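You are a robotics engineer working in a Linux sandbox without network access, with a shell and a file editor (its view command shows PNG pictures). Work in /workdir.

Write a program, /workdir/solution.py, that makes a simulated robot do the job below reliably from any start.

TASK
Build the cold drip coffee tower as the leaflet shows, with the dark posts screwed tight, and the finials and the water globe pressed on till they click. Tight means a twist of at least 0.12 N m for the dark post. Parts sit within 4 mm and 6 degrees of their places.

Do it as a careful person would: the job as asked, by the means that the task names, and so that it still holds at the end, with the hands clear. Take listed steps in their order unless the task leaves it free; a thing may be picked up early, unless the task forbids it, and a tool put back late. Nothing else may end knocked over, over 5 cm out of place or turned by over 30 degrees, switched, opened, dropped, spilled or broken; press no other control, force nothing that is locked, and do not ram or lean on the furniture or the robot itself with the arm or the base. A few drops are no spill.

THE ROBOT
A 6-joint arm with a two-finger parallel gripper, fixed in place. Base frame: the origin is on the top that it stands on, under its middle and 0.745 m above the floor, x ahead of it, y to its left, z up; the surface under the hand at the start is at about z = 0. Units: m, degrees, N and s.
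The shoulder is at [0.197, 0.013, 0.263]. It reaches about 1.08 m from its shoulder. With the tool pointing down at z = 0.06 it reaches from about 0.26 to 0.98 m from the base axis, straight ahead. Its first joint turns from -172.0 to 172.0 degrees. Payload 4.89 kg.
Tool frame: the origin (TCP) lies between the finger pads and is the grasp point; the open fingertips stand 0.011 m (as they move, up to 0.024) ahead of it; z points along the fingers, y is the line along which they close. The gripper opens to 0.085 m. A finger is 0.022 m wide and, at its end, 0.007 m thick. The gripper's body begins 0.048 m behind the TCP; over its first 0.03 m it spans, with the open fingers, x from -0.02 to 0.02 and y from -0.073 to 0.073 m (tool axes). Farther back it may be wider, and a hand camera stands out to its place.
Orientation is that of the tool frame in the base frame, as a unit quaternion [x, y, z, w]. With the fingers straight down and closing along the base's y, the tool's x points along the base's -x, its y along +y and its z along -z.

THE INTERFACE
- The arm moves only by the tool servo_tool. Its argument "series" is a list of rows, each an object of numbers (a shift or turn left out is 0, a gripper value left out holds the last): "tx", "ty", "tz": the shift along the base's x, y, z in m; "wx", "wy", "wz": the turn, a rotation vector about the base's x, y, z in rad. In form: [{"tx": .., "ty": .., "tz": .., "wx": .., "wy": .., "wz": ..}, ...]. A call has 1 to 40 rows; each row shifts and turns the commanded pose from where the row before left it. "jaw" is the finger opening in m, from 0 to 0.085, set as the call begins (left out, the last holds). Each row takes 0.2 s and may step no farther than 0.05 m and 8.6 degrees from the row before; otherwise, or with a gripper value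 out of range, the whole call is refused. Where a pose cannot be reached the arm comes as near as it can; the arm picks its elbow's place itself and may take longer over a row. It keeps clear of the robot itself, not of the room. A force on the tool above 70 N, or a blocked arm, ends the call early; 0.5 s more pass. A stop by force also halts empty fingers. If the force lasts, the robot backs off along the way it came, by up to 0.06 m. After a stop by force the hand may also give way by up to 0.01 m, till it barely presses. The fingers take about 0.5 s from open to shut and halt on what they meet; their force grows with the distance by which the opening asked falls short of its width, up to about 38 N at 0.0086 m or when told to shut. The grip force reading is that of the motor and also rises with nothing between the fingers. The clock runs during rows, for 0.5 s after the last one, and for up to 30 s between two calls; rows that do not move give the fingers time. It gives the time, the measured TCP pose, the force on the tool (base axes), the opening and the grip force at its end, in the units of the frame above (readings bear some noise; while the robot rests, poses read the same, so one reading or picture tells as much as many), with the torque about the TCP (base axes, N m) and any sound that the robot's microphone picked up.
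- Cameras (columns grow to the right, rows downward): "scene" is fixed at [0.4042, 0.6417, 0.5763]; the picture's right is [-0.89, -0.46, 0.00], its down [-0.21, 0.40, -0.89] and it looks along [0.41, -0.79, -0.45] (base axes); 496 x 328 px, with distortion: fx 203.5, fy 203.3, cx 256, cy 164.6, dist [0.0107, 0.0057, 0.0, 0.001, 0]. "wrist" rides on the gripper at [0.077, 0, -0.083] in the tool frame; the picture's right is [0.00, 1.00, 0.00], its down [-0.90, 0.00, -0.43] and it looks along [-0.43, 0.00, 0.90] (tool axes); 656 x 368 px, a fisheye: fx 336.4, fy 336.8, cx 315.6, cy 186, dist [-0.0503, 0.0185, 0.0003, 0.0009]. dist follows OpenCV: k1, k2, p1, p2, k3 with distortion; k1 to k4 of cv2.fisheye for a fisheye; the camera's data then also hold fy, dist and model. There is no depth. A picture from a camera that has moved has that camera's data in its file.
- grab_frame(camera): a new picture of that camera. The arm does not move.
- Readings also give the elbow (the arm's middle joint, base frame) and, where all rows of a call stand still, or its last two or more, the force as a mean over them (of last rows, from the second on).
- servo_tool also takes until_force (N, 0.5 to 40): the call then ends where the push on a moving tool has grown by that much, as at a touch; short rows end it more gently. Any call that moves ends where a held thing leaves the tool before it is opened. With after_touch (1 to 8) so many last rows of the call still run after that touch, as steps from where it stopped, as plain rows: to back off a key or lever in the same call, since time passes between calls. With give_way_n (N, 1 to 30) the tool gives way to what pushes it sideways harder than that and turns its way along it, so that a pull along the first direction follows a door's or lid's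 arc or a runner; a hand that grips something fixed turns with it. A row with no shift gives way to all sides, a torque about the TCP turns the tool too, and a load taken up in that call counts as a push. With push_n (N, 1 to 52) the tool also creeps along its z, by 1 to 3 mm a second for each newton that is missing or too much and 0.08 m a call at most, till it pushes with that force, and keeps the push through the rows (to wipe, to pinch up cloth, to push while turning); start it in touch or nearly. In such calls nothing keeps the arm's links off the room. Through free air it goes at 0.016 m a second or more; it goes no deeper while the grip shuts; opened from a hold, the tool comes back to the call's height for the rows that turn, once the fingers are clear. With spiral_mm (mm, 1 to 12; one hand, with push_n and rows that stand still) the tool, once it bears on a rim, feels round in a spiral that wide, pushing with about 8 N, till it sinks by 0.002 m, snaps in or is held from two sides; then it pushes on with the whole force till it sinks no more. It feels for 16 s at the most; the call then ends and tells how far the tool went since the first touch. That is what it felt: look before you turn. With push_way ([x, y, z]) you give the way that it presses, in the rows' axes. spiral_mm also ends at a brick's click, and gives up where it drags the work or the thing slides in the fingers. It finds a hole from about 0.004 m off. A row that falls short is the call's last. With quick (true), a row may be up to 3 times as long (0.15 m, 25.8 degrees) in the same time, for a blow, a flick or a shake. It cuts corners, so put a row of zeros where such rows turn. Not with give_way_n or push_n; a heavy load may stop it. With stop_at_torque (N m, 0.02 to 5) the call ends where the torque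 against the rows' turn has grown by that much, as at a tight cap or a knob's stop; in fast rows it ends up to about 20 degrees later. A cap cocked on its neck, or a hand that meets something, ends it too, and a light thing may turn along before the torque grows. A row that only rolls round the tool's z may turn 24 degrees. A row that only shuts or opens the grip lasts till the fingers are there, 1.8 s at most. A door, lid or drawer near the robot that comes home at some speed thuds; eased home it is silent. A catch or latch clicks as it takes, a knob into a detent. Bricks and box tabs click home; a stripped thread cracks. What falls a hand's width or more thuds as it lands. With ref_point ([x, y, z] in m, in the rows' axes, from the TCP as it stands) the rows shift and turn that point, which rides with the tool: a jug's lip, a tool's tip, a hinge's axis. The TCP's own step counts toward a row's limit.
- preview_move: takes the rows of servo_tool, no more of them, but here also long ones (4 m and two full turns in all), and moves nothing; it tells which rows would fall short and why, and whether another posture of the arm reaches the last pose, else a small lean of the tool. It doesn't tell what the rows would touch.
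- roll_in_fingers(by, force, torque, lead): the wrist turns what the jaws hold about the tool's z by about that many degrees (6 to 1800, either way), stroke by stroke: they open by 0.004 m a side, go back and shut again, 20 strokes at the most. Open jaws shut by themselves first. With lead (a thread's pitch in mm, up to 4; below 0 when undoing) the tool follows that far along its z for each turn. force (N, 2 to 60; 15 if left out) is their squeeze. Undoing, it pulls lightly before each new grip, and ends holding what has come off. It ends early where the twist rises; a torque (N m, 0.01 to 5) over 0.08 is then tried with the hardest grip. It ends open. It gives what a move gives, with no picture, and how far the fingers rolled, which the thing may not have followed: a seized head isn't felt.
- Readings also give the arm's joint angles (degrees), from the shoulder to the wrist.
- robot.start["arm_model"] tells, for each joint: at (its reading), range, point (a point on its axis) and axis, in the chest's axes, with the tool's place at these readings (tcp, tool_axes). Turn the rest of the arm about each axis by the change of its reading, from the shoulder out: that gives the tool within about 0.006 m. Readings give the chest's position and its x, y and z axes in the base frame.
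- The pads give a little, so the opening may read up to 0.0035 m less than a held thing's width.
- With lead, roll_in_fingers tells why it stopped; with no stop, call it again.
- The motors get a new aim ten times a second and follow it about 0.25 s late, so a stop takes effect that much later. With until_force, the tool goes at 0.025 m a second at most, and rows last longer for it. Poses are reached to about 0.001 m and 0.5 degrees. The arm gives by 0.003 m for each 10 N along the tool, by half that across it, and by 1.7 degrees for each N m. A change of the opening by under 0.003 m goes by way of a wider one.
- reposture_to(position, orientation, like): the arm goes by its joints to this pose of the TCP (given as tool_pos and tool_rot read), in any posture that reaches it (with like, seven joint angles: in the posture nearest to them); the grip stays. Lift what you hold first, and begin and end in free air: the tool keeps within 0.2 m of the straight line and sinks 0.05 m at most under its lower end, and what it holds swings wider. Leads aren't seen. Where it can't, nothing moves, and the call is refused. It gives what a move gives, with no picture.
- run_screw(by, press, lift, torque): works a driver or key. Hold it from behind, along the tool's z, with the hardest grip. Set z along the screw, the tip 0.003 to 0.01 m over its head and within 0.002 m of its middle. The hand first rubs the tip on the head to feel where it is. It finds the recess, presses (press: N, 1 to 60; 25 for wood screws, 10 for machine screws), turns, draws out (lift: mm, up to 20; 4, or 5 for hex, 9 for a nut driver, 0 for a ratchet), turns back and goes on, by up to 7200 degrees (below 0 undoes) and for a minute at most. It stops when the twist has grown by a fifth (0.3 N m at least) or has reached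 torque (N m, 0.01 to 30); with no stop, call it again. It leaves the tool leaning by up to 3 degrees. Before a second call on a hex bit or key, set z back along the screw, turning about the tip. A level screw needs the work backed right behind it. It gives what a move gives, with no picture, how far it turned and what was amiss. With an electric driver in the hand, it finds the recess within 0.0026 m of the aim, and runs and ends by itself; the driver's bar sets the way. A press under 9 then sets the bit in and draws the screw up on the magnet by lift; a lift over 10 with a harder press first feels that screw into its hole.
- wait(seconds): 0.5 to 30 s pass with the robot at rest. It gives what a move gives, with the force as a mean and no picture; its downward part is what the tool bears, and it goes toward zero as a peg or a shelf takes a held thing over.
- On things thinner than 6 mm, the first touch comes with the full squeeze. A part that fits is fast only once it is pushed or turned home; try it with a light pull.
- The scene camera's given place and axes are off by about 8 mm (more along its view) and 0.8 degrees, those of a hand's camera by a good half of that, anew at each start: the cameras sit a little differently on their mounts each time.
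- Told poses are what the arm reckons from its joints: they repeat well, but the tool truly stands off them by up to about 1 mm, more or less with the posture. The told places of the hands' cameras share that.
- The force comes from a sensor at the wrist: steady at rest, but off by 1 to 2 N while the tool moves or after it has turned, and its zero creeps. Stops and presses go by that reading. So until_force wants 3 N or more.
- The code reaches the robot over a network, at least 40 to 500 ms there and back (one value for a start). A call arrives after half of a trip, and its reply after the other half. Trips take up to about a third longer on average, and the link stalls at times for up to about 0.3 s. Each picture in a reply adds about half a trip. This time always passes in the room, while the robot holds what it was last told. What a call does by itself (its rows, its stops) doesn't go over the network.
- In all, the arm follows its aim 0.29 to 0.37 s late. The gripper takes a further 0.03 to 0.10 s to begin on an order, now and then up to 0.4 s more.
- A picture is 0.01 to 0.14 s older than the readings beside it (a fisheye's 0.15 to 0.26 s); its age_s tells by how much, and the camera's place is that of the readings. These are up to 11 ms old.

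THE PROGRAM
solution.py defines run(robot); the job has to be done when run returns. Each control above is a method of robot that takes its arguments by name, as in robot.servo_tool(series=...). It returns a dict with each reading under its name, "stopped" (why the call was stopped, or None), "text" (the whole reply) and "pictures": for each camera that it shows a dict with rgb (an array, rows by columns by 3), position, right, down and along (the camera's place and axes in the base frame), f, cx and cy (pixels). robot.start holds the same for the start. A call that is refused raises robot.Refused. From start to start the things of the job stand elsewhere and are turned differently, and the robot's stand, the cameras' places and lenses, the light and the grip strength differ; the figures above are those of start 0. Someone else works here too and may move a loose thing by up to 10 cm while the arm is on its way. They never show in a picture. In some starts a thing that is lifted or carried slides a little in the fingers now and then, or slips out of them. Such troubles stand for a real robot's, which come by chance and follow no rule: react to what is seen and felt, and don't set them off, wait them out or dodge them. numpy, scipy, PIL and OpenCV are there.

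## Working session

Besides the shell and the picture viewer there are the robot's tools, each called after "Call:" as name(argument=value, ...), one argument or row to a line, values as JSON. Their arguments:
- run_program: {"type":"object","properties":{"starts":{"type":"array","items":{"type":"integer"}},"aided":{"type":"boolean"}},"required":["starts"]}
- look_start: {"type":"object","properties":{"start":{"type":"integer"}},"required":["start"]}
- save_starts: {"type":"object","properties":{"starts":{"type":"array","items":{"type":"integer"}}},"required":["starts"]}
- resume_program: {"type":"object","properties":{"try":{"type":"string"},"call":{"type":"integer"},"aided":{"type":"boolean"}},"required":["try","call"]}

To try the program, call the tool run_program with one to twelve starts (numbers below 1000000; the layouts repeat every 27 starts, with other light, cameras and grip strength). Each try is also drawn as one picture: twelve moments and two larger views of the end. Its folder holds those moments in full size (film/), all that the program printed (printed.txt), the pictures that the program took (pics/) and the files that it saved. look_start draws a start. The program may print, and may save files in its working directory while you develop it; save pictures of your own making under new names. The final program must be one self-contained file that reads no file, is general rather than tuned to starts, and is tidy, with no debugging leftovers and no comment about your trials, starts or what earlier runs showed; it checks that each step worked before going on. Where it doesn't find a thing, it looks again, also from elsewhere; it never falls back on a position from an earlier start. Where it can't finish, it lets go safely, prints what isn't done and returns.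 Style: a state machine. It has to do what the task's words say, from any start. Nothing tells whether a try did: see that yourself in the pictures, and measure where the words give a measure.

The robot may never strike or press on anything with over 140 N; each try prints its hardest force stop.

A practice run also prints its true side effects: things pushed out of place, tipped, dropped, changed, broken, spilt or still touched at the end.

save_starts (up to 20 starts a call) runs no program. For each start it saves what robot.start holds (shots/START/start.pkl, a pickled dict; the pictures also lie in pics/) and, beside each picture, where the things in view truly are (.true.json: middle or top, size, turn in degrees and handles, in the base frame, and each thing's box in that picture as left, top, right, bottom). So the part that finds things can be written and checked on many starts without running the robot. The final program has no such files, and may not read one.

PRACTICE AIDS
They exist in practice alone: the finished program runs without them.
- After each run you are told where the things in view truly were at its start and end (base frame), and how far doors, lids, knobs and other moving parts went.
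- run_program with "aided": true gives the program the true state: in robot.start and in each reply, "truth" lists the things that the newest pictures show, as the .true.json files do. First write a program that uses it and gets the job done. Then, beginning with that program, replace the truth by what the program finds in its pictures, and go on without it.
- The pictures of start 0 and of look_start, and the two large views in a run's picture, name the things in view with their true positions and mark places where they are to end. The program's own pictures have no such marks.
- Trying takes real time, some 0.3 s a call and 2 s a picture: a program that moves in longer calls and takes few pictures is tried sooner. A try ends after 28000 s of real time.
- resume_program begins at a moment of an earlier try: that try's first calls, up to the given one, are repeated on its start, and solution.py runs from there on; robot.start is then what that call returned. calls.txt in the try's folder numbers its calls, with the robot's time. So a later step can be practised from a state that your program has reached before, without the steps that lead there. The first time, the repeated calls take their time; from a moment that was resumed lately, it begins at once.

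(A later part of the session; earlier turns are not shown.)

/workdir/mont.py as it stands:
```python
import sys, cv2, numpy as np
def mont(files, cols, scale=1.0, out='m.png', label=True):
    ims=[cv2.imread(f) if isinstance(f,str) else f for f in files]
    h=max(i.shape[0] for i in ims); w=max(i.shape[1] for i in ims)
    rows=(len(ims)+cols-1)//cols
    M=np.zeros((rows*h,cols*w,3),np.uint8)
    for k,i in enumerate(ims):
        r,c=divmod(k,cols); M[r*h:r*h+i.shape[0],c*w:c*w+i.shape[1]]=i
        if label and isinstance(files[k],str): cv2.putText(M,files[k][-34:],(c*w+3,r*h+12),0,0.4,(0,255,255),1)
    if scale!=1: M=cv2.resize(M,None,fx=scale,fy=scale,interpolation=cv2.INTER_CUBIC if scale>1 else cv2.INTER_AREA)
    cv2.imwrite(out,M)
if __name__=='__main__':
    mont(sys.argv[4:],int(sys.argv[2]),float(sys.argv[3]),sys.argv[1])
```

```bash
cd /workdir; cat src/x_debug.py; cat build.sh snap.py drop.py; tail -8 runs/026_start23/calls.txt; ls -la runs/026_start23 | tail -30
```

```text
# ================= development only
import pickle, time, traceback
_NAMES={'tower base':'base','coffee carafe':'carafe','wide ring plate':'ring plate','grounds glass':'glass','ceramic filter':'filter','drip dish':'dish','drip valve':'valve','globe lid':'lid','brass finial':'finial','water globe':'globe'}
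_D=dict(n=0,state='',calls=0,truth=None,job=None,quiet=False,time=0)
_print=print
def print(*a):
    t=' '.join(map(str,a)); open('log.txt','a').write(t+'\n')
    if not t.startswith((' ','==')): _print(t)
def _r(a,k=1): return '['+' '.join('%.*f'%(k,x) for x in np.ravel(a))+']'
class _Robot:
    def __init__(s,r): s.r=r; s.start=r.start; s.Refused=r.Refused
    def __getattr__(s,name):
        def call(**k):
            rep=getattr(s.r,name)(**k); _D['calls']+=1
            if _D['calls']>1000: raise RuntimeError('call cap')
            if name=='grab_frame': _D['truth']=rep.get('truth'); _D['pic']=rep['pictures'][k['camera']]
            else:
                _D['time']=rep['time']
                if rep.get('heard') or name=='roll_in_fingers' or (rep['stopped'] and 'force on the tool ch' not in rep['stopped']): print('   !',name,rep.get('heard'),rep['stopped'],rep.get('fingers rolled',''),rep['force'],rep['width'])
                _D['rep']=rep
            return rep
        return call
_look=Arm.look
def _look2(s):
    v=_look(s); _D['n']+=1; j=_D['job']; v.n=_D['n']
    pic=dict(_D['pic']); pic['rgb']=None
    pickle.dump(dict(pic=pic,width=s.width,mount=(s.mount.p,s.mount.R),truth=_D['truth'],state=_D['state'],done=j.world.done,calls=_D['calls'],
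      things=[(t.kind,t.pose.p,t.pose.R) for t in j.world.things() if t.kind!='clutter'],load=j.load and (j.load.kind,j.load.pose.p,j.load.pose.R),
      target=j.transfer and (j.transfer.thing.kind,j.transfer.thing.pose.p,j.transfer.thing.pose.R),png=cv2.imencode('.png',v.rgb)[1]),open('v%03d.pkl'%_D['n'],'wb'))
    return v
Arm.look=_look2
_fit=fit
def fit(things,views,twists,others=(),pivot=None):
    f=_fit(things,views,twists,others,pivot)
    if not _D['quiet'] and (_D['state'] not in ('CHART','CALIBRATE') or things[0].kind=='base' and len(things)>1):
        t=things[-1]; p=t.middle if pivot is None else pivot; ax=turn('z',heading(views[0].tool.R[:,1])-90)
        rv=np.degrees(Rotation.from_matrix(f.motion.R).as_rotvec())
        tr=[x for x in _D['truth'] or [] if _NAMES.get(x['name'],x['name'])==things[0].kind and 'plate' not in things[0].kind]; e=''
        if tr:
            m=f.motion(things[0].middle); d=min((m-x['centre'] for x in tr),key=np.linalg.norm)
            if np.linalg.norm(d)<.02: e='err'+_r(d*1000)
        print('    fit v%d %s x%d dof%d score %.2f n%d d%s r%s %s'%(views[0].n,things[0].kind,len(things),len(twists),f.score,f.points,_r((f.motion(p)-p)@ax*1000),_r(rv@ax),e))
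    return f
_gone=World.gone
def _gone2(s,view,held=()):
    _D['quiet']=True; r=_gone(s,view,held); _D['quiet']=False; return r
World.gone=_gone2
_follow=follow_load
def follow_load(load,view,doubtful):
    _D['quiet']=True; r=_follow(load,view,doubtful); _D['quiet']=False
    a,b=(t.at(view.tool@t.pose) for t in (load,r)); e=''
    tr=[x for x in _D['truth'] or [] if _NAMES.get(x['name'],x['name'])==load.kind]
    if tr:
        x=min(tr,key=lambda x:np.linalg.norm(b.middle-x['centre'])); e='err'+_r((b.middle-x['centre'])*1000)+' size'+_r(x['size'],3)
    d=np.linalg.norm(r.pose.p-load.pose.p)
    print('    %s v%d match %.2f -> %.2f'%('SLID' if d>1e-4 else 'held',view.n,view.match(a),view.match(b)),_r((r.pose.p-load.pose.p)*1000),'lean %.1f'%(a.pose.inverse()@b.pose).lean,e)
    return r
_feel=Arm.feel
def _feel2(s,goal,force,step=0.002):
    e0=s.pose.p-goal.p; r=_feel(s,goal,force,step); print('    feel',force,'from',_r(e0*1000),'to',_r((s.pose.p-goal.p)*1000),'F',_D['rep']['force'],'w',s.width); return r
Arm.feel=_feel2
_wipe=Arm.wipe
def _wipe2(s,stroke,force):
    p=s.pose.p; _wipe(s,stroke,force); print('    wipe',_r(stroke*1000),'went',_r((s.pose.p-p)*1000),'F',_D['rep']['force'],_D['rep']['stopped'])
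Arm.wipe=_wipe2
def _dump(o):
    if isinstance(o,(list,tuple)): return [_dump(a) for a in o]
    if type(o).__name__ in('Pose','Thing','Leaflet','World','Transfer','Grasp','Stand','Clutter'): return {'#':type(o).__name__,**{k:_dump(v) for k,v in o.__dict__.items()}}
    if isinstance(o,np.ndarray) and o.size>1000: return {'#':'img','png':cv2.imencode('.png',np.uint8(np.clip(o*1000,0,255)))[1]}
    return o
def _undump(o):
    if isinstance(o,list): return [_undump(a) for a in o]
    if isinstance(o,dict) and o.get('#')=='img': return cv2.imdecode(o['png'],0)/1000
    if isinstance(o,dict) and '#' in o:
        c=globals()[o['#']]; r=c.__new__(c); r.__dict__.update({k:_undump(v) for k,v in o.items() if k!='#'}); return r
    return o
_SNAP=None
def _snap(s,name):
    d={k:_dump(v) for k,v in s.__dict__.items() if k not in('robot','arm','views')}
    pickle.dump((name,d,_dump(s.arm.mount),_dump(s.arm.aim),_D['calls'],_D['n']),open('s%04d_%s.pkl'%(_D['calls'],name),'wb'))
def _restore(j):
    import base64,zlib
    name,d,m,a,_D['calls'],_D['n']=pickle.loads(zlib.decompress(base64.b64decode(_SNAP)))
    j.__dict__.update({k:_undump(v) for k,v in d.items()}); j.arm.mount=_undump(m); j.arm.aim=_undump(a)
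    if j.world.clutter: j.world.others[1]=j.world.clutter
    if j.transfer:
        for t in j.world.loose:
            if t.kind==j.transfer.thing.kind and np.allclose(t.pose.p,j.transfer.thing.pose.p): j.transfer.thing=t
    real=TowerJob.survey
    def first(s): TowerJob.survey=real; return State[name]
    TowerJob.survey=first
def _wrap(name):
    f=getattr(TowerJob,name.lower())
    def g(s):
        _D['state']=name; _D['job']=s; t=s.transfer
        if name=='APPROACH': print('== step',s.world.done,t.thing.kind,_r(t.thing.pose.p,3),'tilt %.0f skew %.0f'%(np.degrees(np.arctan2(-t.grasp.hand.R[2,0],-t.grasp.hand.R[2,2])),t.grasp.skew),'spot '+_r(t.spot.p,3)+' lean %.0f'%t.spot.lean if t.spot else '','LYING %.0f'%t.thing.pose.lean if t.thing.lying else '','call',_D['calls'],'t',_D['time'])
        elif name in('SURVEY','RECOVER','LEAVE','AIM','INSPECT'): print('  ',name,'call',_D['calls'],'t',_D['time'])
        if name in('INSPECT','CHOOSE','AIM','SURVEY','CARRY','RECOVER','INSERT','APPROACH'): _snap(s,name)
        r=f(s)
        if name=='CHART': print('   found',len(s.world.loose),'of',len(STEPS)-s.world.done,[(t.kind,round(float(t.score),2)) for t in s.world.loose+s.world.others[2:] if t.score<.92],[(t.kind,_r(t.middle,3),round(float(t.pose.lean)),round(float(t.pose.yaw)),round(float(t.score),2)) for t in s.world.loose if t.lying or t.score!=1 and s.inspected],'mount',_r(s.arm.mount.p*1000))
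        if name=='NUDGE': print('    nudged',[_r(k*1000) for k in t.strokes])
        if name=='GRASP': print('    gripped',s.arm.width,_D['rep']['finger_force'],'load',_r(s.load.pose.p*1000))
        return r
    setattr(TowerJob,name.lower(),g)
for _s in State:
    if _s is not State.DONE: _wrap(_s.name)
def run(robot):
    t=time.time()
    try:
        j=TowerJob(_Robot(robot))
        if _SNAP: _restore(j)
        j.run()
    except Exception: print(traceback.format_exc())
    print('real time %.0f cpu %.0f calls %d'%(time.time()-t,time.process_time(),_D['calls']))
#!/bin/bash
# ./build.sh [final]
cd /workdir
if [ "$1" = final ]; then cat src/[a-w]_*.py > solution.py; else cat src/[a-x]_*.py $1 > solution.py; fi
python -c "import ast;ast.parse(open('solution.py').read())" && wc -l solution.py
from dev import *
import sol_dev
def undump(o):
    if isinstance(o,list): return [undump(a) for a in o]
    if isinstance(o,dict) and o.get('#')=='img': return cv2.imdecode(o['png'],0)/1000
    if isinstance(o,dict) and '#' in o:
        c=getattr(sol_dev,o['#']); r=c.__new__(c); r.__dict__.update({k:undump(v) for k,v in o.items() if k!='#'}); return r
    return o
class J: pass
def snap(f):
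    name,d,m,a,calls,n=pickle.load(open(glob.glob(f)[0],'rb')); j=J(); j.__dict__.update({k:undump(v) for k,v in d.items()}); j.mount=undump(m); j.aim=undump(a); j.n=n
    if j.world.clutter: j.world.others[1]=j.world.clutter
    j.world.__dict__.setdefault('snags',[]); j.world.leaflet.__init__(j.world.leaflet.pose); j.world.others[0]=j.world.leaflet
    return j
def show(p):
    l,roll,ok=posture(p.p[None],p.R[None])
    span=np.linalg.norm(l[0,15]-SHOULDER); ok=ok.round(3)
    return '%s yaw %.0f tilt %.0f roll %.0f span %.3f %s'%(p.p.round(3),p.yaw,np.degrees(np.arctan2(-p.R[2,0],-p.R[2,2])),roll[0],span,ok[0])

# ---- development only: drops of my own, to practise the recovery
_rng=None; _plan={}
_carry=TowerJob.carry
def _carry2(s):
    global _rng
    if _rng is None:
        _rng=np.random.default_rng(int(abs(s.world.base.pose.p[0]*1e6)))
        for steps,p in (((0,1,2),.45),((8,9,10),.6),((6,),.2),((3,5,7,16,17),.4),((12,13,14),1),((15,),1)):
            if _rng.random()<p: _plan[int(_rng.choice(steps))]=1
        print('plan of own drops',sorted(_plan))
    if s.load and s.load.kind==STEPS[s.world.done][0] and _plan.pop(s.world.done,0):
        k=s.load.kind; post='post' in k
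        s.arm.go(s.arm.aim.shifted(UP*(.035 if post else .03)),.02); s.check_grip()
        for tries in range(12):
            ang=np.radians(_rng.uniform(2,7) if post else _rng.uniform(15,40))*_rng.choice([-1,1])
            side=polar(_rng.uniform(0,360),.012)
            goal=s.arm.aim.twisted(np.r_[side+UP*(0 if post else .01),-ang*s.arm.aim.R[:,1]],s.arm.aim.p)
            if s.body().clearance(between(s.arm.aim,goal,.01,4),()).min()>.004: s.arm.go(goal,.02); break
        print('OWN DROP',k); s.arm.set_jaw(s.arm.width+.012); s.arm.rest(); s.rise(); s.arm.set_jaw(0); s.check_grip()
    return _carry(s)
TowerJob.carry=_carry2
390 869.3 s grab_frame
391 872.4 s servo_tool
392 873.6 s wait
393 874.1 s grab_frame
394 878.0 s servo_tool
395 879.5 s servo_tool
396 880.9 s wait
397 881.2 s grab_frame
-rw-r--r--  1 agent agent  420293 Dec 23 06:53 v024.pkl
-rw-r--r--  1 agent agent  422901 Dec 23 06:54 v025.pkl
-rw-r--r--  1 agent agent  431218 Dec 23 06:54 v026.pkl
-rw-r--r--  1 agent agent  431747 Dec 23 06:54 v027.pkl
-rw-r--r--  1 agent agent  426502 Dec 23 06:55 v028.pkl
-rw-r--r--  1 agent agent  418667 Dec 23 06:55 v029.pkl
-rw-r--r--  1 agent agent  424868 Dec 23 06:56 v030.pkl
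-rw-r--r--  1 agent agent  404877 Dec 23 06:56 v031.pkl
-rw-r--r--  1 agent agent  401515 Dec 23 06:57 v032.pkl
-rw-r--r--  1 agent agent  422509 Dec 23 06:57 v033.pkl
-rw-r--r--  1 agent agent  431031 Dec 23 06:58 v034.pkl
-rw-r--r--  1 agent agent  414925 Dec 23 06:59 v035.pkl
-rw-r--r--  1 agent agent  399144 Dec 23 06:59 v036.pkl
-rw-r--r--  1 agent agent  431609 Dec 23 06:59 v037.pkl
-rw-r--r--  1 agent agent  426370 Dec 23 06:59 v038.pkl
-rw-r--r--  1 agent agent  418858 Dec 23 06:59 v039.pkl
-rw-r--r--  1 agent agent  423439 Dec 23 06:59 v040.pkl
-rw-r--r--  1 agent agent  424822 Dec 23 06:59 v041.pkl
-rw-r--r--  1 agent agent  423924 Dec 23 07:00 v042.pkl
-rw-r--r--  1 agent agent  434038 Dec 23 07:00 v043.pkl
-rw-r--r--  1 agent agent  441481 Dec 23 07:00 v044.pkl
-rw-r--r--  1 agent agent  408165 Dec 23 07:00 v045.pkl
-rw-r--r--  1 agent agent  425621 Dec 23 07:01 v046.pkl
-rw-r--r--  1 agent agent  437115 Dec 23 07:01 v047.pkl
-rw-r--r--  1 agent agent  419146 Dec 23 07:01 v048.pkl
-rw-r--r--  1 agent agent  418782 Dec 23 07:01 v049.pkl
-rw-r--r--  1 agent agent  428776 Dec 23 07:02 v050.pkl
-rw-r--r--  1 agent agent  431184 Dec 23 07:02 v051.pkl
-rw-r--r--  1 agent agent  433878 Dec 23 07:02 v052.pkl
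-rw-r--r--  1 agent agent  416410 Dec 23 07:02 v053.pkl
```

```bash
cd /workdir; cat dev.py vw.py; cat runs/026_start23/log.txt | head -80; ulimit -a | head -20; free -m
```

```text
import glob,pickle,json,sys,time
src=''.join(open(f).read() for f in sorted(glob.glob('/workdir/src/[a-w]_*.py')))
open('/tmp/sol_dev.py','w').write(src); sys.path.insert(0,'/tmp')
from sol_dev import *
from mont import mont
NAMES={'tower base':'base','coffee carafe':'carafe','wide ring plate':'ring plate','grounds glass':'glass','ceramic filter':'filter','drip dish':'dish','drip valve':'valve','globe lid':'lid','brass finial':'finial','water globe':'globe'}
def true_pose(t):
    k=NAMES.get(t['name'],t['name']); p=np.array([*t['centre'][:2],t['foot_top_z'][0]]); yaw=t['yaw']+90
    if 'plate' in k: p=p-polar(yaw,0.016)
    return k,standing(p,yaw)
def loadv(f,corr=Pose()):
    d=pickle.load(open(f,'rb')); v=View(d.get('pic',d),d['last']['width'] if 'last' in d else 0.085,corr); v.truth=d.get('truth'); return v
SURV=sorted(glob.glob('runs/012_*')+glob.glob('runs/017_*'),key=lambda d:int(d.split('start')[1]))
def survey(d,corr=Pose()): return [loadv(f'{d}/{n}{i}.pkl',corr) for n in('sv','cal') for i in range(5)]
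def truths(views):
    s={}
    for v in views:
        for t in v.truth or []: s[(t['name'],tuple(t['centre']))]=true_pose(t)
    return list(s.values())
def crop(view,items,size=None,zoom=5,others=(),mask=False,centre=None):
    px=[view.project(view.outline(t,list(others))[0]) for t in items]
    a=np.vstack(px) if centre is None else None
    if centre is None:
        if not len(a): return np.zeros((10,10,3),np.uint8)
        centre=(a.max(0)+a.min(0))/2; size=size or int(np.ptp(a,axis=0).max()+16)
    o=np.round(np.array(centre)-size/2).astype(int); zoom=zoom if zoom<50 else zoom/size
    rgb=view.rgb[...,::-1].copy()
    if mask: rgb[view.free==0]=rgb[view.free==0]//2+np.array([60,0,0],np.uint8)
    M=np.array([[zoom,0,-o[0]*zoom],[0,zoom,-o[1]*zoom]],float); im=cv2.warpAffine(rgb,M,(int(size*zoom),)*2,flags=cv2.INTER_CUBIC)
    for q in px:
        for u in q: cv2.circle(im,tuple(np.round((u-o)*zoom*8).astype(int)),8,(0,255,0),-1,cv2.LINE_AA,3)
    return im
def cal(d): return Pose(*pickle.load(open('/workdir/cals.pkl','rb'))[d])
from dev import *
import os
def rundir(r): return r if os.path.isdir(r) else sorted(glob.glob('runs/%s*'%r))[0]
def lv(run,n):
    d=pickle.load(open('%s/v%03d.pkl'%(rundir(run),n),'rb')); pic=d['pic']; pic['rgb']=cv2.imdecode(d['png'],1)
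    v=View(pic,d['width'],Pose(*d['mount'])); v.d=d
    v.things=[Leaflet(Pose(p,R)) if k=='leaflet' else Thing(k,Pose(p,R)) for k,p,R in d['things']]
    v.load=d['load'] and Thing(d['load'][0],v.tool@Pose(*d['load'][1:]))
    v.target=d['target'] and Thing(d['target'][0],Pose(*d['target'][1:]))
    return v
def overlay(v,things=None,zoom=1.5,mask=False):
    th=[t for t in v.things if t.kind not in('leaflet','clutter')]+([v.load] if v.load else []) if things is None else things
    im=v.rgb[...,::-1].copy()
    if mask: im[v.free==0]=im[v.free==0]//2+np.array([60,0,0],np.uint8)
    im=cv2.resize(im,None,fx=zoom,fy=zoom,interpolation=cv2.INTER_CUBIC)
    for t in th:
        for u in v.project(v.outline(t,[o for o in th if o.kind!='rack'])[0]): cv2.circle(im,tuple(np.round(((u+.5)*zoom-.5)*8).astype(int)),5,(0,255,0),-1,cv2.LINE_AA,3)
    return im
if __name__=='__main__':
    # vw.py run n n n [z=zoom] [c=cols] [raw] [box=x0,y0,x1,y1]
    o=dict(a.split('=') for a in sys.argv[2:] if '=' in a); z=float(o.get('z',1.3)); ims=[]
    for a in sys.argv[2:]:
        if a.isdigit():
            v=lv(sys.argv[1],int(a)); im=overlay(v,[] if 'raw' in sys.argv else None,z,'mask' in sys.argv)
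            if 'box' in o: x0,y0,x1,y1=[int(int(x)*z) for x in o['box'].split(',')]; im=im[y0:y1,x0:x1].copy()
            cv2.putText(im,'%s %s'%(a,v.d['state']),(5,15),0,0.5,(0,255,255),1); ims.append(im)
    mont(ims,int(o.get('c',2)),1,'pics/m1.png')
   SURVEY call 0 t 0
    fit v1 base x2 dof3 score 0.75 n3094 d[-0.1 -0.1 0.0] r[0.0 0.0 0.0] err[-1.1 0.9 -4.5]
Not found: finial
   found 17 of 18 [('rack', 0.9)] [] mount [3.9 -2.2 -15.3]
   RECOVER call 31 t 46.3
   SURVEY call 32 t 61.8
    fit v11 base x2 dof3 score 0.80 n2422 d[-0.6 0.1 0.0] r[0.0 0.0 -0.0] err[-1.4 1.4 -4.5]
   found 18 of 18 [] [] mount [3.9 -2.2 -15.3]
== step 0 valve plate [0.952 -0.337 0.000] tilt -0 skew 0 spot [0.540 0.025 0.000] lean 0  call 47 t 82.3
    fit v16 valve plate x1 dof3 score 0.96 n395 d[0.7 0.7 0.0] r[0.0 0.0 0.0] 
    fit v16 valve plate x1 dof3 score 0.96 n395 d[0.7 0.7 0.0] r[0.0 0.0 0.0] 
    feel 6 from [0.1 -0.5 38.1] to [0.1 0.0 -0.2] F [-0.1, -0.3, 0.3] w 0.0481
    fit v17 valve plate x1 dof3 score 0.92 n350 d[0.2 0.2 0.0] r[0.0 0.0 -0.0] 
    gripped 0.0259 27.0 load [55.7 0.1 22.8]
plan of own drops [2, 7, 8, 12, 15]
    held v18 match 0.91 -> 0.91 [0.0 0.0 0.0] lean 0.0 err[11.7 10.8 -0.4] size[0.136 0.122 0.010]
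    feel 4 from [1.2 -0.9 26.7] to [1.0 -0.8 8.0] F [0.1, -0.1, 0.0] w 0.0259
    fit v19 valve plate x1 dof3 score 0.96 n395 d[0.6 -0.2 0.0] r[0.0 0.0 0.0] 
    fit v19 valve plate x1 dof3 score 0.96 n395 d[0.6 -0.2 0.0] r[0.0 0.0 0.0] 
== step 0 dark post [0.706 -0.317 0.020] tilt -0 skew 0   call 70 t 125.1
    fit v20 dark post x1 dof2 score 0.74 n209 d[-0.5 -0.2 0.0] r[0.0 0.0 0.0] 
    fit v20 dark post x1 dof2 score 0.74 n209 d[-0.5 -0.2 0.0] r[0.0 0.0 0.0] 
    feel 6 from [0.5 -0.4 64.7] to [0.3 -0.4 0.8] F [0.0, -0.1, 0.3] w 0.0445
    fit v21 dark post x1 dof3 score 0.87 n146 d[0.5 -0.5 0.0] r[-0.0 0.3 0.0] 
    gripped 0.022 26.7 load [0.4 -0.3 86.2]
   AIM call 83 t 150.0
    held v22 match 0.81 -> 0.81 [0.0 -0.0 0.0] lean 0.0 err[-126.8 284.6 34.8] size[0.023 0.023 0.118]
    fit v22 base x2 dof3 score 0.87 n353 d[1.1 -1.1 0.0] r[0.0 0.0 -0.3] err[-0.9 -0.0 -4.5]
    fit v22 studs x1 dof3 score 0.74 n45 d[-0.0 0.0 0.0] r[0.0 0.0 -0.0] 
    feel 5 from [0.1 0.1 15.2] to [-0.1 0.2 13.2] F [-0.2, 0.6, -0.8] w 0.022
    feel 5 from [0.4 -0.1 15.8] to [0.1 -0.3 13.9] F [0.3, 0.1, 0.0] w 0.022
    feel 5 from [0.1 0.0 15.5] to [0.0 0.2 8.1] F [-0.7, 0.6, 0.5] w 0.022
    feel 10 from [0.0 0.2 15.1] to [0.0 0.2 15.1] F [-0.6, 0.1, 0.0] w 0.022
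    feel 5 from [-0.1 0.2 14.7] to [0.1 0.7 13.8] F [-0.2, 0.4, -1.0] w 0.022
    feel 5 from [-0.0 0.3 14.7] to [0.2 0.0 14.5] F [0.2, 0.4, 0.5] w 0.022
    feel 5 from [-0.2 0.0 15.0] to [0.0 0.0 14.9] F [-0.2, 0.0, 0.1] w 0.022
    feel 5 from [-0.3 0.1 14.9] to [-0.2 0.0 14.9] F [-0.1, 0.1, 0.1] w 0.022
   AIM call 116 t 194.3
    SLID v23 match 0.72 -> 0.81 [2.1 0.0 -0.5] lean 1.1 err[-127.5 284.0 34.3] size[0.023 0.023 0.118]
    fit v23 base x2 dof3 score 0.88 n349 d[-1.7 1.5 0.0] r[0.0 0.0 -0.3] err[-0.8 0.0 -4.5]
    fit v23 studs x1 dof3 score 0.66 n42 d[-0.2 -0.1 0.0] r[0.0 0.0 0.0] 
    feel 5 from [0.2 -0.0 15.5] to [0.1 -0.0 14.4] F [-0.1, -0.2, 0.1] w 0.022
    feel 5 from [-0.1 -0.2 15.2] to [-0.1 -0.2 14.9] F [0.1, 0.3, -0.6] w 0.022
    feel 5 from [0.1 -0.0 15.1] to [-0.1 -0.3 14.3] F [-0.9, -0.6, 0.2] w 0.022
    feel 5 from [0.0 0.3 15.3] to [-0.1 -0.1 13.8] F [1.1, -1.4, -0.3] w 0.022
    feel 5 from [-0.2 0.2 15.3] to [-0.3 -0.4 8.5] F [-2.6, -2.5, 0.9] w 0.022
    feel 10 from [-0.3 -0.4 15.5] to [-0.2 -0.3 15.5] F [-2.5, -1.9, 1.0] w 0.022
    feel 5 from [0.1 -0.3 15.5] to [0.3 -0.4 15.4] F [0.0, -0.8, -0.1] w 0.022
    feel 5 from [0.2 -0.8 15.5] to [0.0 -0.3 15.3] F [-0.4, -0.1, -0.2] w 0.022
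    feel 5 from [-0.3 -0.4 15.3] to [-0.3 -0.5 15.3] F [-0.2, 0.1, 0.5] w 0.022
    feel 5 from [0.5 -0.2 15.2] to [0.0 -0.3 15.4] F [0.0, -0.2, 0.3] w 0.022
    feel 5 from [-0.1 -0.2 15.2] to [0.0 -0.2 15.2] F [0.1, -0.2, 0.6] w 0.022
   AIM call 168 t 263.2
    held v24 match 0.80 -> 0.80 [0.0 0.0 0.0] lean 0.0 err[-128.1 285.7 34.0] size[0.023 0.023 0.118]
    fit v24 base x2 dof3 score 0.90 n347 d[-1.9 1.9 0.0] r[0.0 0.0 0.1] err[-0.8 -0.4 -4.5]
    fit v24 studs x1 dof3 score 0.73 n32 d[-0.1 -0.0 0.0] r[0.0 0.0 -0.2] 
    feel 5 from [-0.3 0.2 14.8] to [-0.8 1.0 8.4] F [-2.1, 2.5, 0.6] w 0.022
    feel 10 from [-0.8 1.0 15.4] to [-0.6 0.9 15.5] F [-1.7, 2.1, 1.0] w 0.022
    feel 5 from [0.1 -0.4 15.4] to [0.2 -0.1 14.6] F [-1.0, -0.5, 0.6] w 0.022
    feel 5 from [0.1 -0.1 15.2] to [0.3 0.4 8.5] F [-0.8, -0.2, -0.2] w 0.022
    feel 10 from [0.3 0.4 15.5] to [0.3 0.4 15.5] F [-0.2, 0.2, -0.3] w 0.022
    feel 5 from [0.2 0.3 14.5] to [0.1 0.2 8.5] F [-0.2, 0.4, 0.8] w 0.022
    feel 10 from [0.1 0.2 15.5] to [0.1 0.2 15.5] F [-0.1, 0.1, 0.2] w 0.022
    feel 5 from [-0.1 0.7 14.9] to [-0.5 1.2 8.4] F [0.9, 5.1, -1.4] w 0.0223
    feel 10 from [-0.5 1.2 15.4] to [-0.4 1.2 15.4] F [0.8, 4.9, 1.5] w 0.0223
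    feel 5 from [-0.8 -0.1 15.2] to [-0.6 0.9 8.5] F [-2.5, 2.6, 1.1] w 0.0223
    feel 10 from [-0.6 0.9 15.5] to [-0.5 0.9 15.5] F [-2.0, 2.4, 0.8] w 0.0223
    feel 5 from [0.1 0.4 14.6] to [-0.4 1.6 8.3] F [1.0, 4.4, -1.5] w 0.0223
    feel 10 from [-0.4 1.6 15.3] to [-0.4 1.6 15.3] F [-1.8, 7.8, 1.9] w 0.0223
    feel 5 from [0.7 -0.0 14.6] to [0.6 0.3 13.9] F [-1.1, 0.7, 0.0] w 0.0223
    feel 5 from [-0.2 0.2 15.0] to [-0.2 0.2 15.0] F [0.1, -0.1, 0.3] w 0.0223
    feel 5 from [0.1 0.7 15.2] to [-0.1 1.0 14.3] F [-0.1, -0.3, -0.6] w 0.0223
    feel 5 from [-0.4 -0.2 15.0] to [-0.3 -0.2 14.9] F [-0.2, -0.3, 0.2] w 0.0223
    feel 5 from [0.2 0.5 14.9] to [0.4 0.4 14.9] F [0.3, 0.2, 0.2] w 0.0223
    feel 5 from [0.2 0.2 15.3] to [0.4 0.2 15.2] F [-0.3, 0.4, 0.2] w 0.0223
The dark post does not go in
    SLID v25 match 0.70 -> 0.86 [3.3 0.0 -0.3] lean 2.4 err[-254.7 204.3 -0.7] size[0.023 0.023 0.118]
    feel 4 from [-0.1 0.1 27.7] to [-0.1 -0.0 8.4] F [0.2, 0.0, 1.4] w 0.0223
    fit v26 dark post x1 dof2 score 0.79 n211 d[1.0 -0.1 0.0] r[0.0 0.0 0.0] 
    fit v26 dark post x1 dof2 score 0.79 n211 d[1.0 -0.1 0.0] r[0.0 0.0 0.0] 
real-time non-blocking time  (microseconds, -R) unlimited
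core file size              (blocks, -c) 0
data seg size               (kbytes, -d) unlimited
scheduling priority                 (-e) 0
file size                   (blocks, -f) unlimited
pending signals                     (-i) 15872
max locked memory           (kbytes, -l) 8192
max memory size             (kbytes, -m) unlimited
open files                          (-n) 20000
pipe size                (512 bytes, -p) 8
POSIX message queues         (bytes, -q) 819200
real-time priority                  (-r) 0
stack size                  (kbytes, -s) 8192
cpu time                   (seconds, -t) unlimited
max user processes                  (-u) 15872
virtual memory              (kbytes, -v) unlimited
file locks                          (-x) unlimited
               total        used        free      shared  buff/cache   available
Mem:            3984         368        3132          13         722        3616
Swap:              0           0           0
```

```bash
cd /workdir; grep -vE "^    (fit|feel|held|gripped)" runs/026_start8/log.txt | cut -c1-260 | head -150
```

```text
   SURVEY call 0 t 0
   found 18 of 18 [] [] mount [0.5 1.2 -9.0]
== step 0 valve plate [1.045 -0.319 0.000] tilt -30 skew -12 spot [0.660 0.055 0.000] lean 0  call 31 t 47.4
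plan of own drops [2, 3, 6, 14, 15]
    SLID v13 match 0.38 -> 0.78 [-5.9 0.0 5.9] lean 6.1 err[11.5 10.5 -1.3] size[0.136 0.122 0.010]
== step 0 dark post [0.762 -0.315 0.020] tilt -0 skew 0   call 55 t 105.6
   AIM call 69 t 135.0
   ! roll_in_fingers None None 1050.0 [1.8, 0.6, 1.1] 0.0328
   ! roll_in_fingers None the twist at the wrist rose to the torque asked for 382.0 [0.4, 0.1, -0.1] 0.0335
== step 1 dark post [0.811 -0.349 0.020] tilt -0 skew 0   call 81 t 257.0
   AIM call 93 t 280.2
   ! roll_in_fingers None None 1050.0 [1.6, 1.5, 1.3] 0.0328
   ! roll_in_fingers None the twist at the wrist rose to the torque asked for 382.0 [0.3, 0.7, -0.1] 0.0335
== step 2 dark post [0.860 -0.384 0.020] tilt -0 skew 0   call 106 t 403.6
OWN DROP dark post
CARRY: the dark post is not in the fingers
   RECOVER call 121 t 430.5
   SURVEY call 122 t 432.1
   found 16 of 16 [('pale post', 0.88)] [('dark post', '[0.791 -0.377 0.031]', 90, 180, 1.12), ('pale post', '[0.768 -0.402 0.083]', 10, -142, 1.07), ('pale post', '[0.832 -0.450 0.062]', 0, 0, 0.88)] mount [0.5 1.2 -9.0]
   INSPECT call 138 t 455.8
   found 16 of 16 [] [('pale post', '[0.718 -0.360 0.082]', 10, 160, 1.13), ('pale post', '[0.768 -0.403 0.082]', 9, -145, 1.08), ('dark post', '[0.791 -0.378 0.031]', 90, 180, 1.08)] mount [0.5 1.2 -9.0]
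   INSPECT call 150 t 497.0
   found 15 of 16 [] [('dark post', '[0.791 -0.378 0.031]', 90, 180, 1.0), ('pale post', '[0.768 -0.404 0.082]', 9, -145, 1.19), ('pale post', '[0.718 -0.361 0.082]', 10, 159, 1.06)] mount [0.5 1.2 -9.0]
   INSPECT call 164 t 551.9
   found 15 of 16 [] [('dark post', '[0.791 -0.378 0.031]', 90, 180, 1.0), ('pale post', '[0.718 -0.360 0.082]', 10, 159, 1.0), ('pale post', '[0.768 -0.404 0.082]', 9, -146, 1.2)] mount [0.5 1.2 -9.0]
   INSPECT call 177 t 597.6
Not found: carafe
   found 15 of 16 [] [('dark post', '[0.791 -0.378 0.031]', 90, 179, 1.0), ('pale post', '[0.718 -0.360 0.082]', 10, 158, 1.0), ('pale post', '[0.768 -0.404 0.082]', 9, -146, 1.0)] mount [0.5 1.2 -9.0]
   RECOVER call 193 t 647.0
   SURVEY call 194 t 659.6
   found 16 of 16 [] [('dark post', '[0.791 -0.378 0.031]', 90, 180, 1.0), ('pale post', '[0.718 -0.361 0.082]', 10, 159, 1.0), ('pale post', '[0.768 -0.403 0.082]', 9, -146, 1.0), ('carafe', '[0.300 -0.156 0.041]', 0, 0, 1.23)] mount [0.5 1.2 -9.0]
   INSPECT call 209 t 681.1
   found 16 of 16 [] [('dark post', '[0.791 -0.378 0.031]', 90, -180, 1.0), ('pale post', '[0.718 -0.361 0.082]', 10, 159, 1.0), ('pale post', '[0.768 -0.403 0.082]', 9, -146, 1.0), ('carafe', '[0.300 -0.156 0.041]', 0, 0, 1.16)] mount [0.5 1.2 -9.0]
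== step 2 dark post [0.850 -0.378 0.031] tilt 102 skew 0 spot [0.420 -0.065 0.011] lean 90 LYING 90 call 221 t 711.4
SET_DOWN: the glass is no longer where it was
   RECOVER call 238 t 758.1
   SURVEY call 239 t 760.5
   found 15 of 16 [] [('pale post', '[0.777 -0.398 0.082]', 0, 0, 1.2), ('pale post', '[0.728 -0.364 0.082]', 0, 0, 1.15), ('glass', '[0.454 0.167 0.035]', 0, 0, 1.11)] mount [0.5 1.2 -9.0]
   INSPECT call 255 t 786.7
   found 13 of 16 [] [('glass', '[0.454 0.167 0.035]', 180, -55, 1.09), ('pale post', '[0.728 -0.365 0.082]', 0, 0, 0.94)] mount [0.5 1.2 -9.0]
   INSPECT call 271 t 824.7
   found 14 of 16 [('pale post', 0.79)] [('carafe', '[0.300 -0.156 0.041]', 0, 0, 1.04), ('pale post', '[0.676 -0.131 0.173]', 154, 57, 0.79)] mount [0.5 1.2 -9.0]
   INSPECT call 284 t 852.2
Not found: carafe, glass, pale post
   found 12 of 16 [] [] mount [0.5 1.2 -9.0]
   RECOVER call 298 t 907.1
   SURVEY call 299 t 930.4
   found 13 of 16 [] [('glass', '[0.455 0.167 0.035]', 0, 109, 1.28), ('carafe', '[0.300 -0.156 0.041]', 0, 0, 1.24)] mount [0.5 1.2 -9.0]
   INSPECT call 314 t 956.2
   found 12 of 16 [] [('carafe', '[0.300 -0.156 0.041]', 0, 0, 1.18)] mount [0.5 1.2 -9.0]
   INSPECT call 326 t 998.4
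   found 12 of 16 [('glass', 0.76)] [('glass', '[0.372 0.014 0.099]', 90, 44, 0.76)] mount [0.5 1.2 -9.0]
   INSPECT call 340 t 1050.9
   found 13 of 16 [('pale post', 0.88)] [('pale post', '[0.717 -0.097 0.038]', 90, -142, 1.23), ('pale post', '[0.737 -0.380 0.062]', 0, 0, 0.88)] mount [0.5 1.2 -9.0]
   INSPECT call 353 t 1106.0
Not found: carafe, glass
   found 13 of 16 [] [('pale post', '[0.768 -0.420 0.062]', 0, 0, 1.15), ('pale post', '[0.812 -0.487 0.062]', 0, 0, 1.11)] mount [0.5 1.2 -9.0]
   RECOVER call 366 t 1156.6
   SURVEY call 367 t 1181.9
   found 15 of 16 [] [('carafe', '[0.300 -0.155 0.041]', 0, 0, 1.23), ('glass', '[0.454 0.167 0.035]', 0, 169, 1.19)] mount [0.5 1.2 -9.0]
   INSPECT call 383 t 1212.2
   found 14 of 16 [('glass', 0.91)] [('glass', '[0.454 0.167 0.035]', 0, 0, 0.91)] mount [0.5 1.2 -9.0]
   INSPECT call 397 t 1252.2
   found 14 of 16 [('glass', 0.76)] [('glass', '[0.371 0.014 0.099]', 90, 48, 0.76)] mount [0.5 1.2 -9.0]
   INSPECT call 410 t 1290.5
   found 13 of 16 [] [] mount [0.5 1.2 -9.0]
== step 2 dark post [0.409 -0.052 0.011] tilt 30 skew 0 spot [0.510 -0.170 0.000] lean 0 LYING 90 call 438 t 1378.3
== step 2 dark post [0.509 -0.170 0.000] tilt -0 skew 0   call 462 t 1429.2
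   AIM call 475 t 1456.1
   ! roll_in_fingers None None 1050.0 [2.0, 0.9, 1.3] 0.0332
   ! roll_in_fingers None the twist at the wrist rose to the torque asked for 382.0 [0.7, -0.4, -0.1] 0.0335
Not found: the carafe, or a way to grip it
   RECOVER call 486 t 1578.7
   SURVEY call 487 t 1582.1
   found 15 of 15 [] [('carafe', '[0.300 -0.156 0.041]', 0, 0, 1.24), ('glass', '[0.457 0.170 0.035]', 180, -123, 1.14), ('pale post', '[0.825 -0.433 0.082]', 0, 0, 0.95), ('pale post', '[0.776 -0.399 0.082]', 0, 0, 0.94)] mount [0.5 1.2 -9.0]
   INSPECT call 503 t 1607.6
   found 14 of 15 [] [('carafe', '[0.301 -0.156 0.041]', 0, 0, 1.14), ('pale post', '[0.825 -0.433 0.082]', 0, 0, 0.95), ('pale post', '[0.776 -0.399 0.082]', 0, 0, 0.94)] mount [0.5 1.2 -9.0]
   INSPECT call 515 t 1655.5
   found 15 of 15 [] [('pale post', '[0.825 -0.433 0.082]', 0, 0, 1.12), ('pale post', '[0.777 -0.399 0.082]', 0, 0, 1.1), ('glass', '[0.455 0.167 0.035]', 0, 0, 1.01)] mount [0.5 1.2 -9.0]
   INSPECT call 528 t 1700.4
   found 15 of 15 [] [('glass', '[0.455 0.166 0.035]', 0, 0, 0.98)] mount [0.5 1.2 -9.0]
== step 3 carafe [0.301 -0.156 0.000] tilt -8 skew 0   call 541 t 1741.8
OWN DROP carafe
CARRY: the carafe is not in the fingers
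   RECOVER call 556 t 1783.2
   SURVEY call 557 t 1785.6
   found 15 of 15 [] [('carafe', '[0.303 -0.157 0.041]', 0, 0, 1.21)] mount [0.5 1.2 -9.0]
   INSPECT call 573 t 1811.3
   found 15 of 15 [] [('carafe', '[0.303 -0.158 0.041]', 0, 0, 1.07)] mount [0.5 1.2 -9.0]
== step 3 carafe [0.303 -0.158 0.000] tilt -8 skew 0   call 585 t 1841.5
   AIM call 598 t 1876.8
== step 4 ring plate [0.861 -0.224 0.000] tilt -0 skew 0   call 608 t 1892.5
   AIM call 622 t 1920.5
== step 5 glass [0.455 0.167 0.000] tilt -0 skew 0   call 632 t 1938.0
   AIM call 645 t 1965.5
== step 6 filter [0.723 -0.037 0.000] tilt -0 skew 0   call 656 t 1983.0
OWN DROP filter
CARRY: the filter is not in the fingers
   RECOVER call 672 t 2014.2
   SURVEY call 673 t 2016.1
   found 12 of 12 [] [('filter', '[0.739 0.005 0.025]', 0, 0, 1.3)] mount [0.5 1.2 -9.0]
   INSPECT call 689 t 2041.7
   found 12 of 12 [] [('filter', '[0.739 0.004 0.025]', 0, 0, 1.34)] mount [0.5 1.2 -9.0]
== step 6 filter [0.739 0.004 0.000] tilt -0 skew 0   call 701 t 2068.9
   AIM call 714 t 2102.4
== step 7 dish [0.573 0.102 0.000] tilt -0 skew 0   call 724 t 2123.1
   AIM call 737 t 2150.2
== step 8 pale post [0.727 -0.364 0.020] tilt -0 skew 0   call 747 t 2165.8
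   AIM call 761 t 2195.5
== step 9 pale post [0.777 -0.398 0.020] tilt -0 skew 0   call 772 t 2213.7
   AIM call 786 t 2242.1
== step 10 pale post [0.825 -0.433 0.020] tilt -0 skew 0   call 796 t 2258.7
   AIM call 809 t 2285.0
== step 11 valve plate [0.660 0.057 0.000] tilt -0 skew 0   call 819 t 2301.4
   AIM call 833 t 2330.3
== step 12 finial [0.384 0.140 0.000] tilt -0 skew 0   call 843 t 2347.0
   AIM call 856 t 2374.9
   ! servo_tool snap stopped in row 9: the force on the tool changed by as much as was asked; the commanded pose now lies on the row's line, as far along as the tool got  [-0.1, -0.5, 0.7] 0.0176
== step 13 finial [0.442 -0.122 0.000] tilt -0 skew 0   call 868 t 2394.3
   AIM call 882 t 2421.7
   ! servo_tool snap stopped in row 9: the force on the tool changed by as much as was asked; the commanded pose now lies on the row's line, as far along as the tool got  [0.2, -0.1, 0.6] 0.0176
== step 14 finial [0.776 0.003 0.000] tilt 16 skew 0   call 896 t 2445.1
OWN DROP finial
CARRY: the finial is not in the fingers
   RECOVER call 913 t 2477.8
   SURVEY call 914 t 2479.8
   found 4 of 4 [] [('finial', '[0.794 -0.007 0.009]', 90, 5, 1.31)] mount [0.5 1.2 -9.0]
   INSPECT call 930 t 2506.1
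   found 4 of 4 [] [('finial', '[0.794 -0.007 0.009]', 90, 6, 1.35)] mount [0.5 1.2 -9.0]
== step 14 finial [0.781 -0.009 0.009] tilt -72 skew 0 spot [0.660 -0.005 0.000] lean 0 LYING 90 call 943 t 2535.8
== step 14 finial [0.661 -0.004 0.000] tilt -0 skew 0   call 969 t 2605.6
   AIM call 983 t 2635.7
   ! servo_tool snap stopped in row 9: the force on the tool changed by as much as was asked; the commanded pose now lies on the row's line, as far along as the tool got  [0.2, -0.2, -0.9] 0.018
== step 15 valve [0.623 -0.309 0.000] tilt -8 skew 0   call 995 t 2655.5
Traceback (most recent call last):
  File "solution.py", line 2094, in run
    j.run()
    ~~~~~^^
  File "solution.py", line 1634, in run
    state = getattr(self, state.name.lower())()
  File "solution.py", line 2081, in g
    r=f(s)
  File "solution.py", line 1818, in grasp
    self.arm.go(self.stand.shifted((hover_height(thing.kind) - 0.012) * UP))
    ~~~~~~~~~~~^^^^^^^^^^^^^^^^^^^^^^^^^^^^^^^^^^^^^^^^^^^^^^^^^^^^^^^^^^^^^
  File "solution.py", line 1529, in go
    start, stopped, snag = self.aim, self.move(goal, step), None
                                     ~~~~~~~~~^^^^^^^^^^^^
  File "solution.py", line 1515, in move
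    stopped = self.note(self.robot.servo_tool(series=rows, **options))
```

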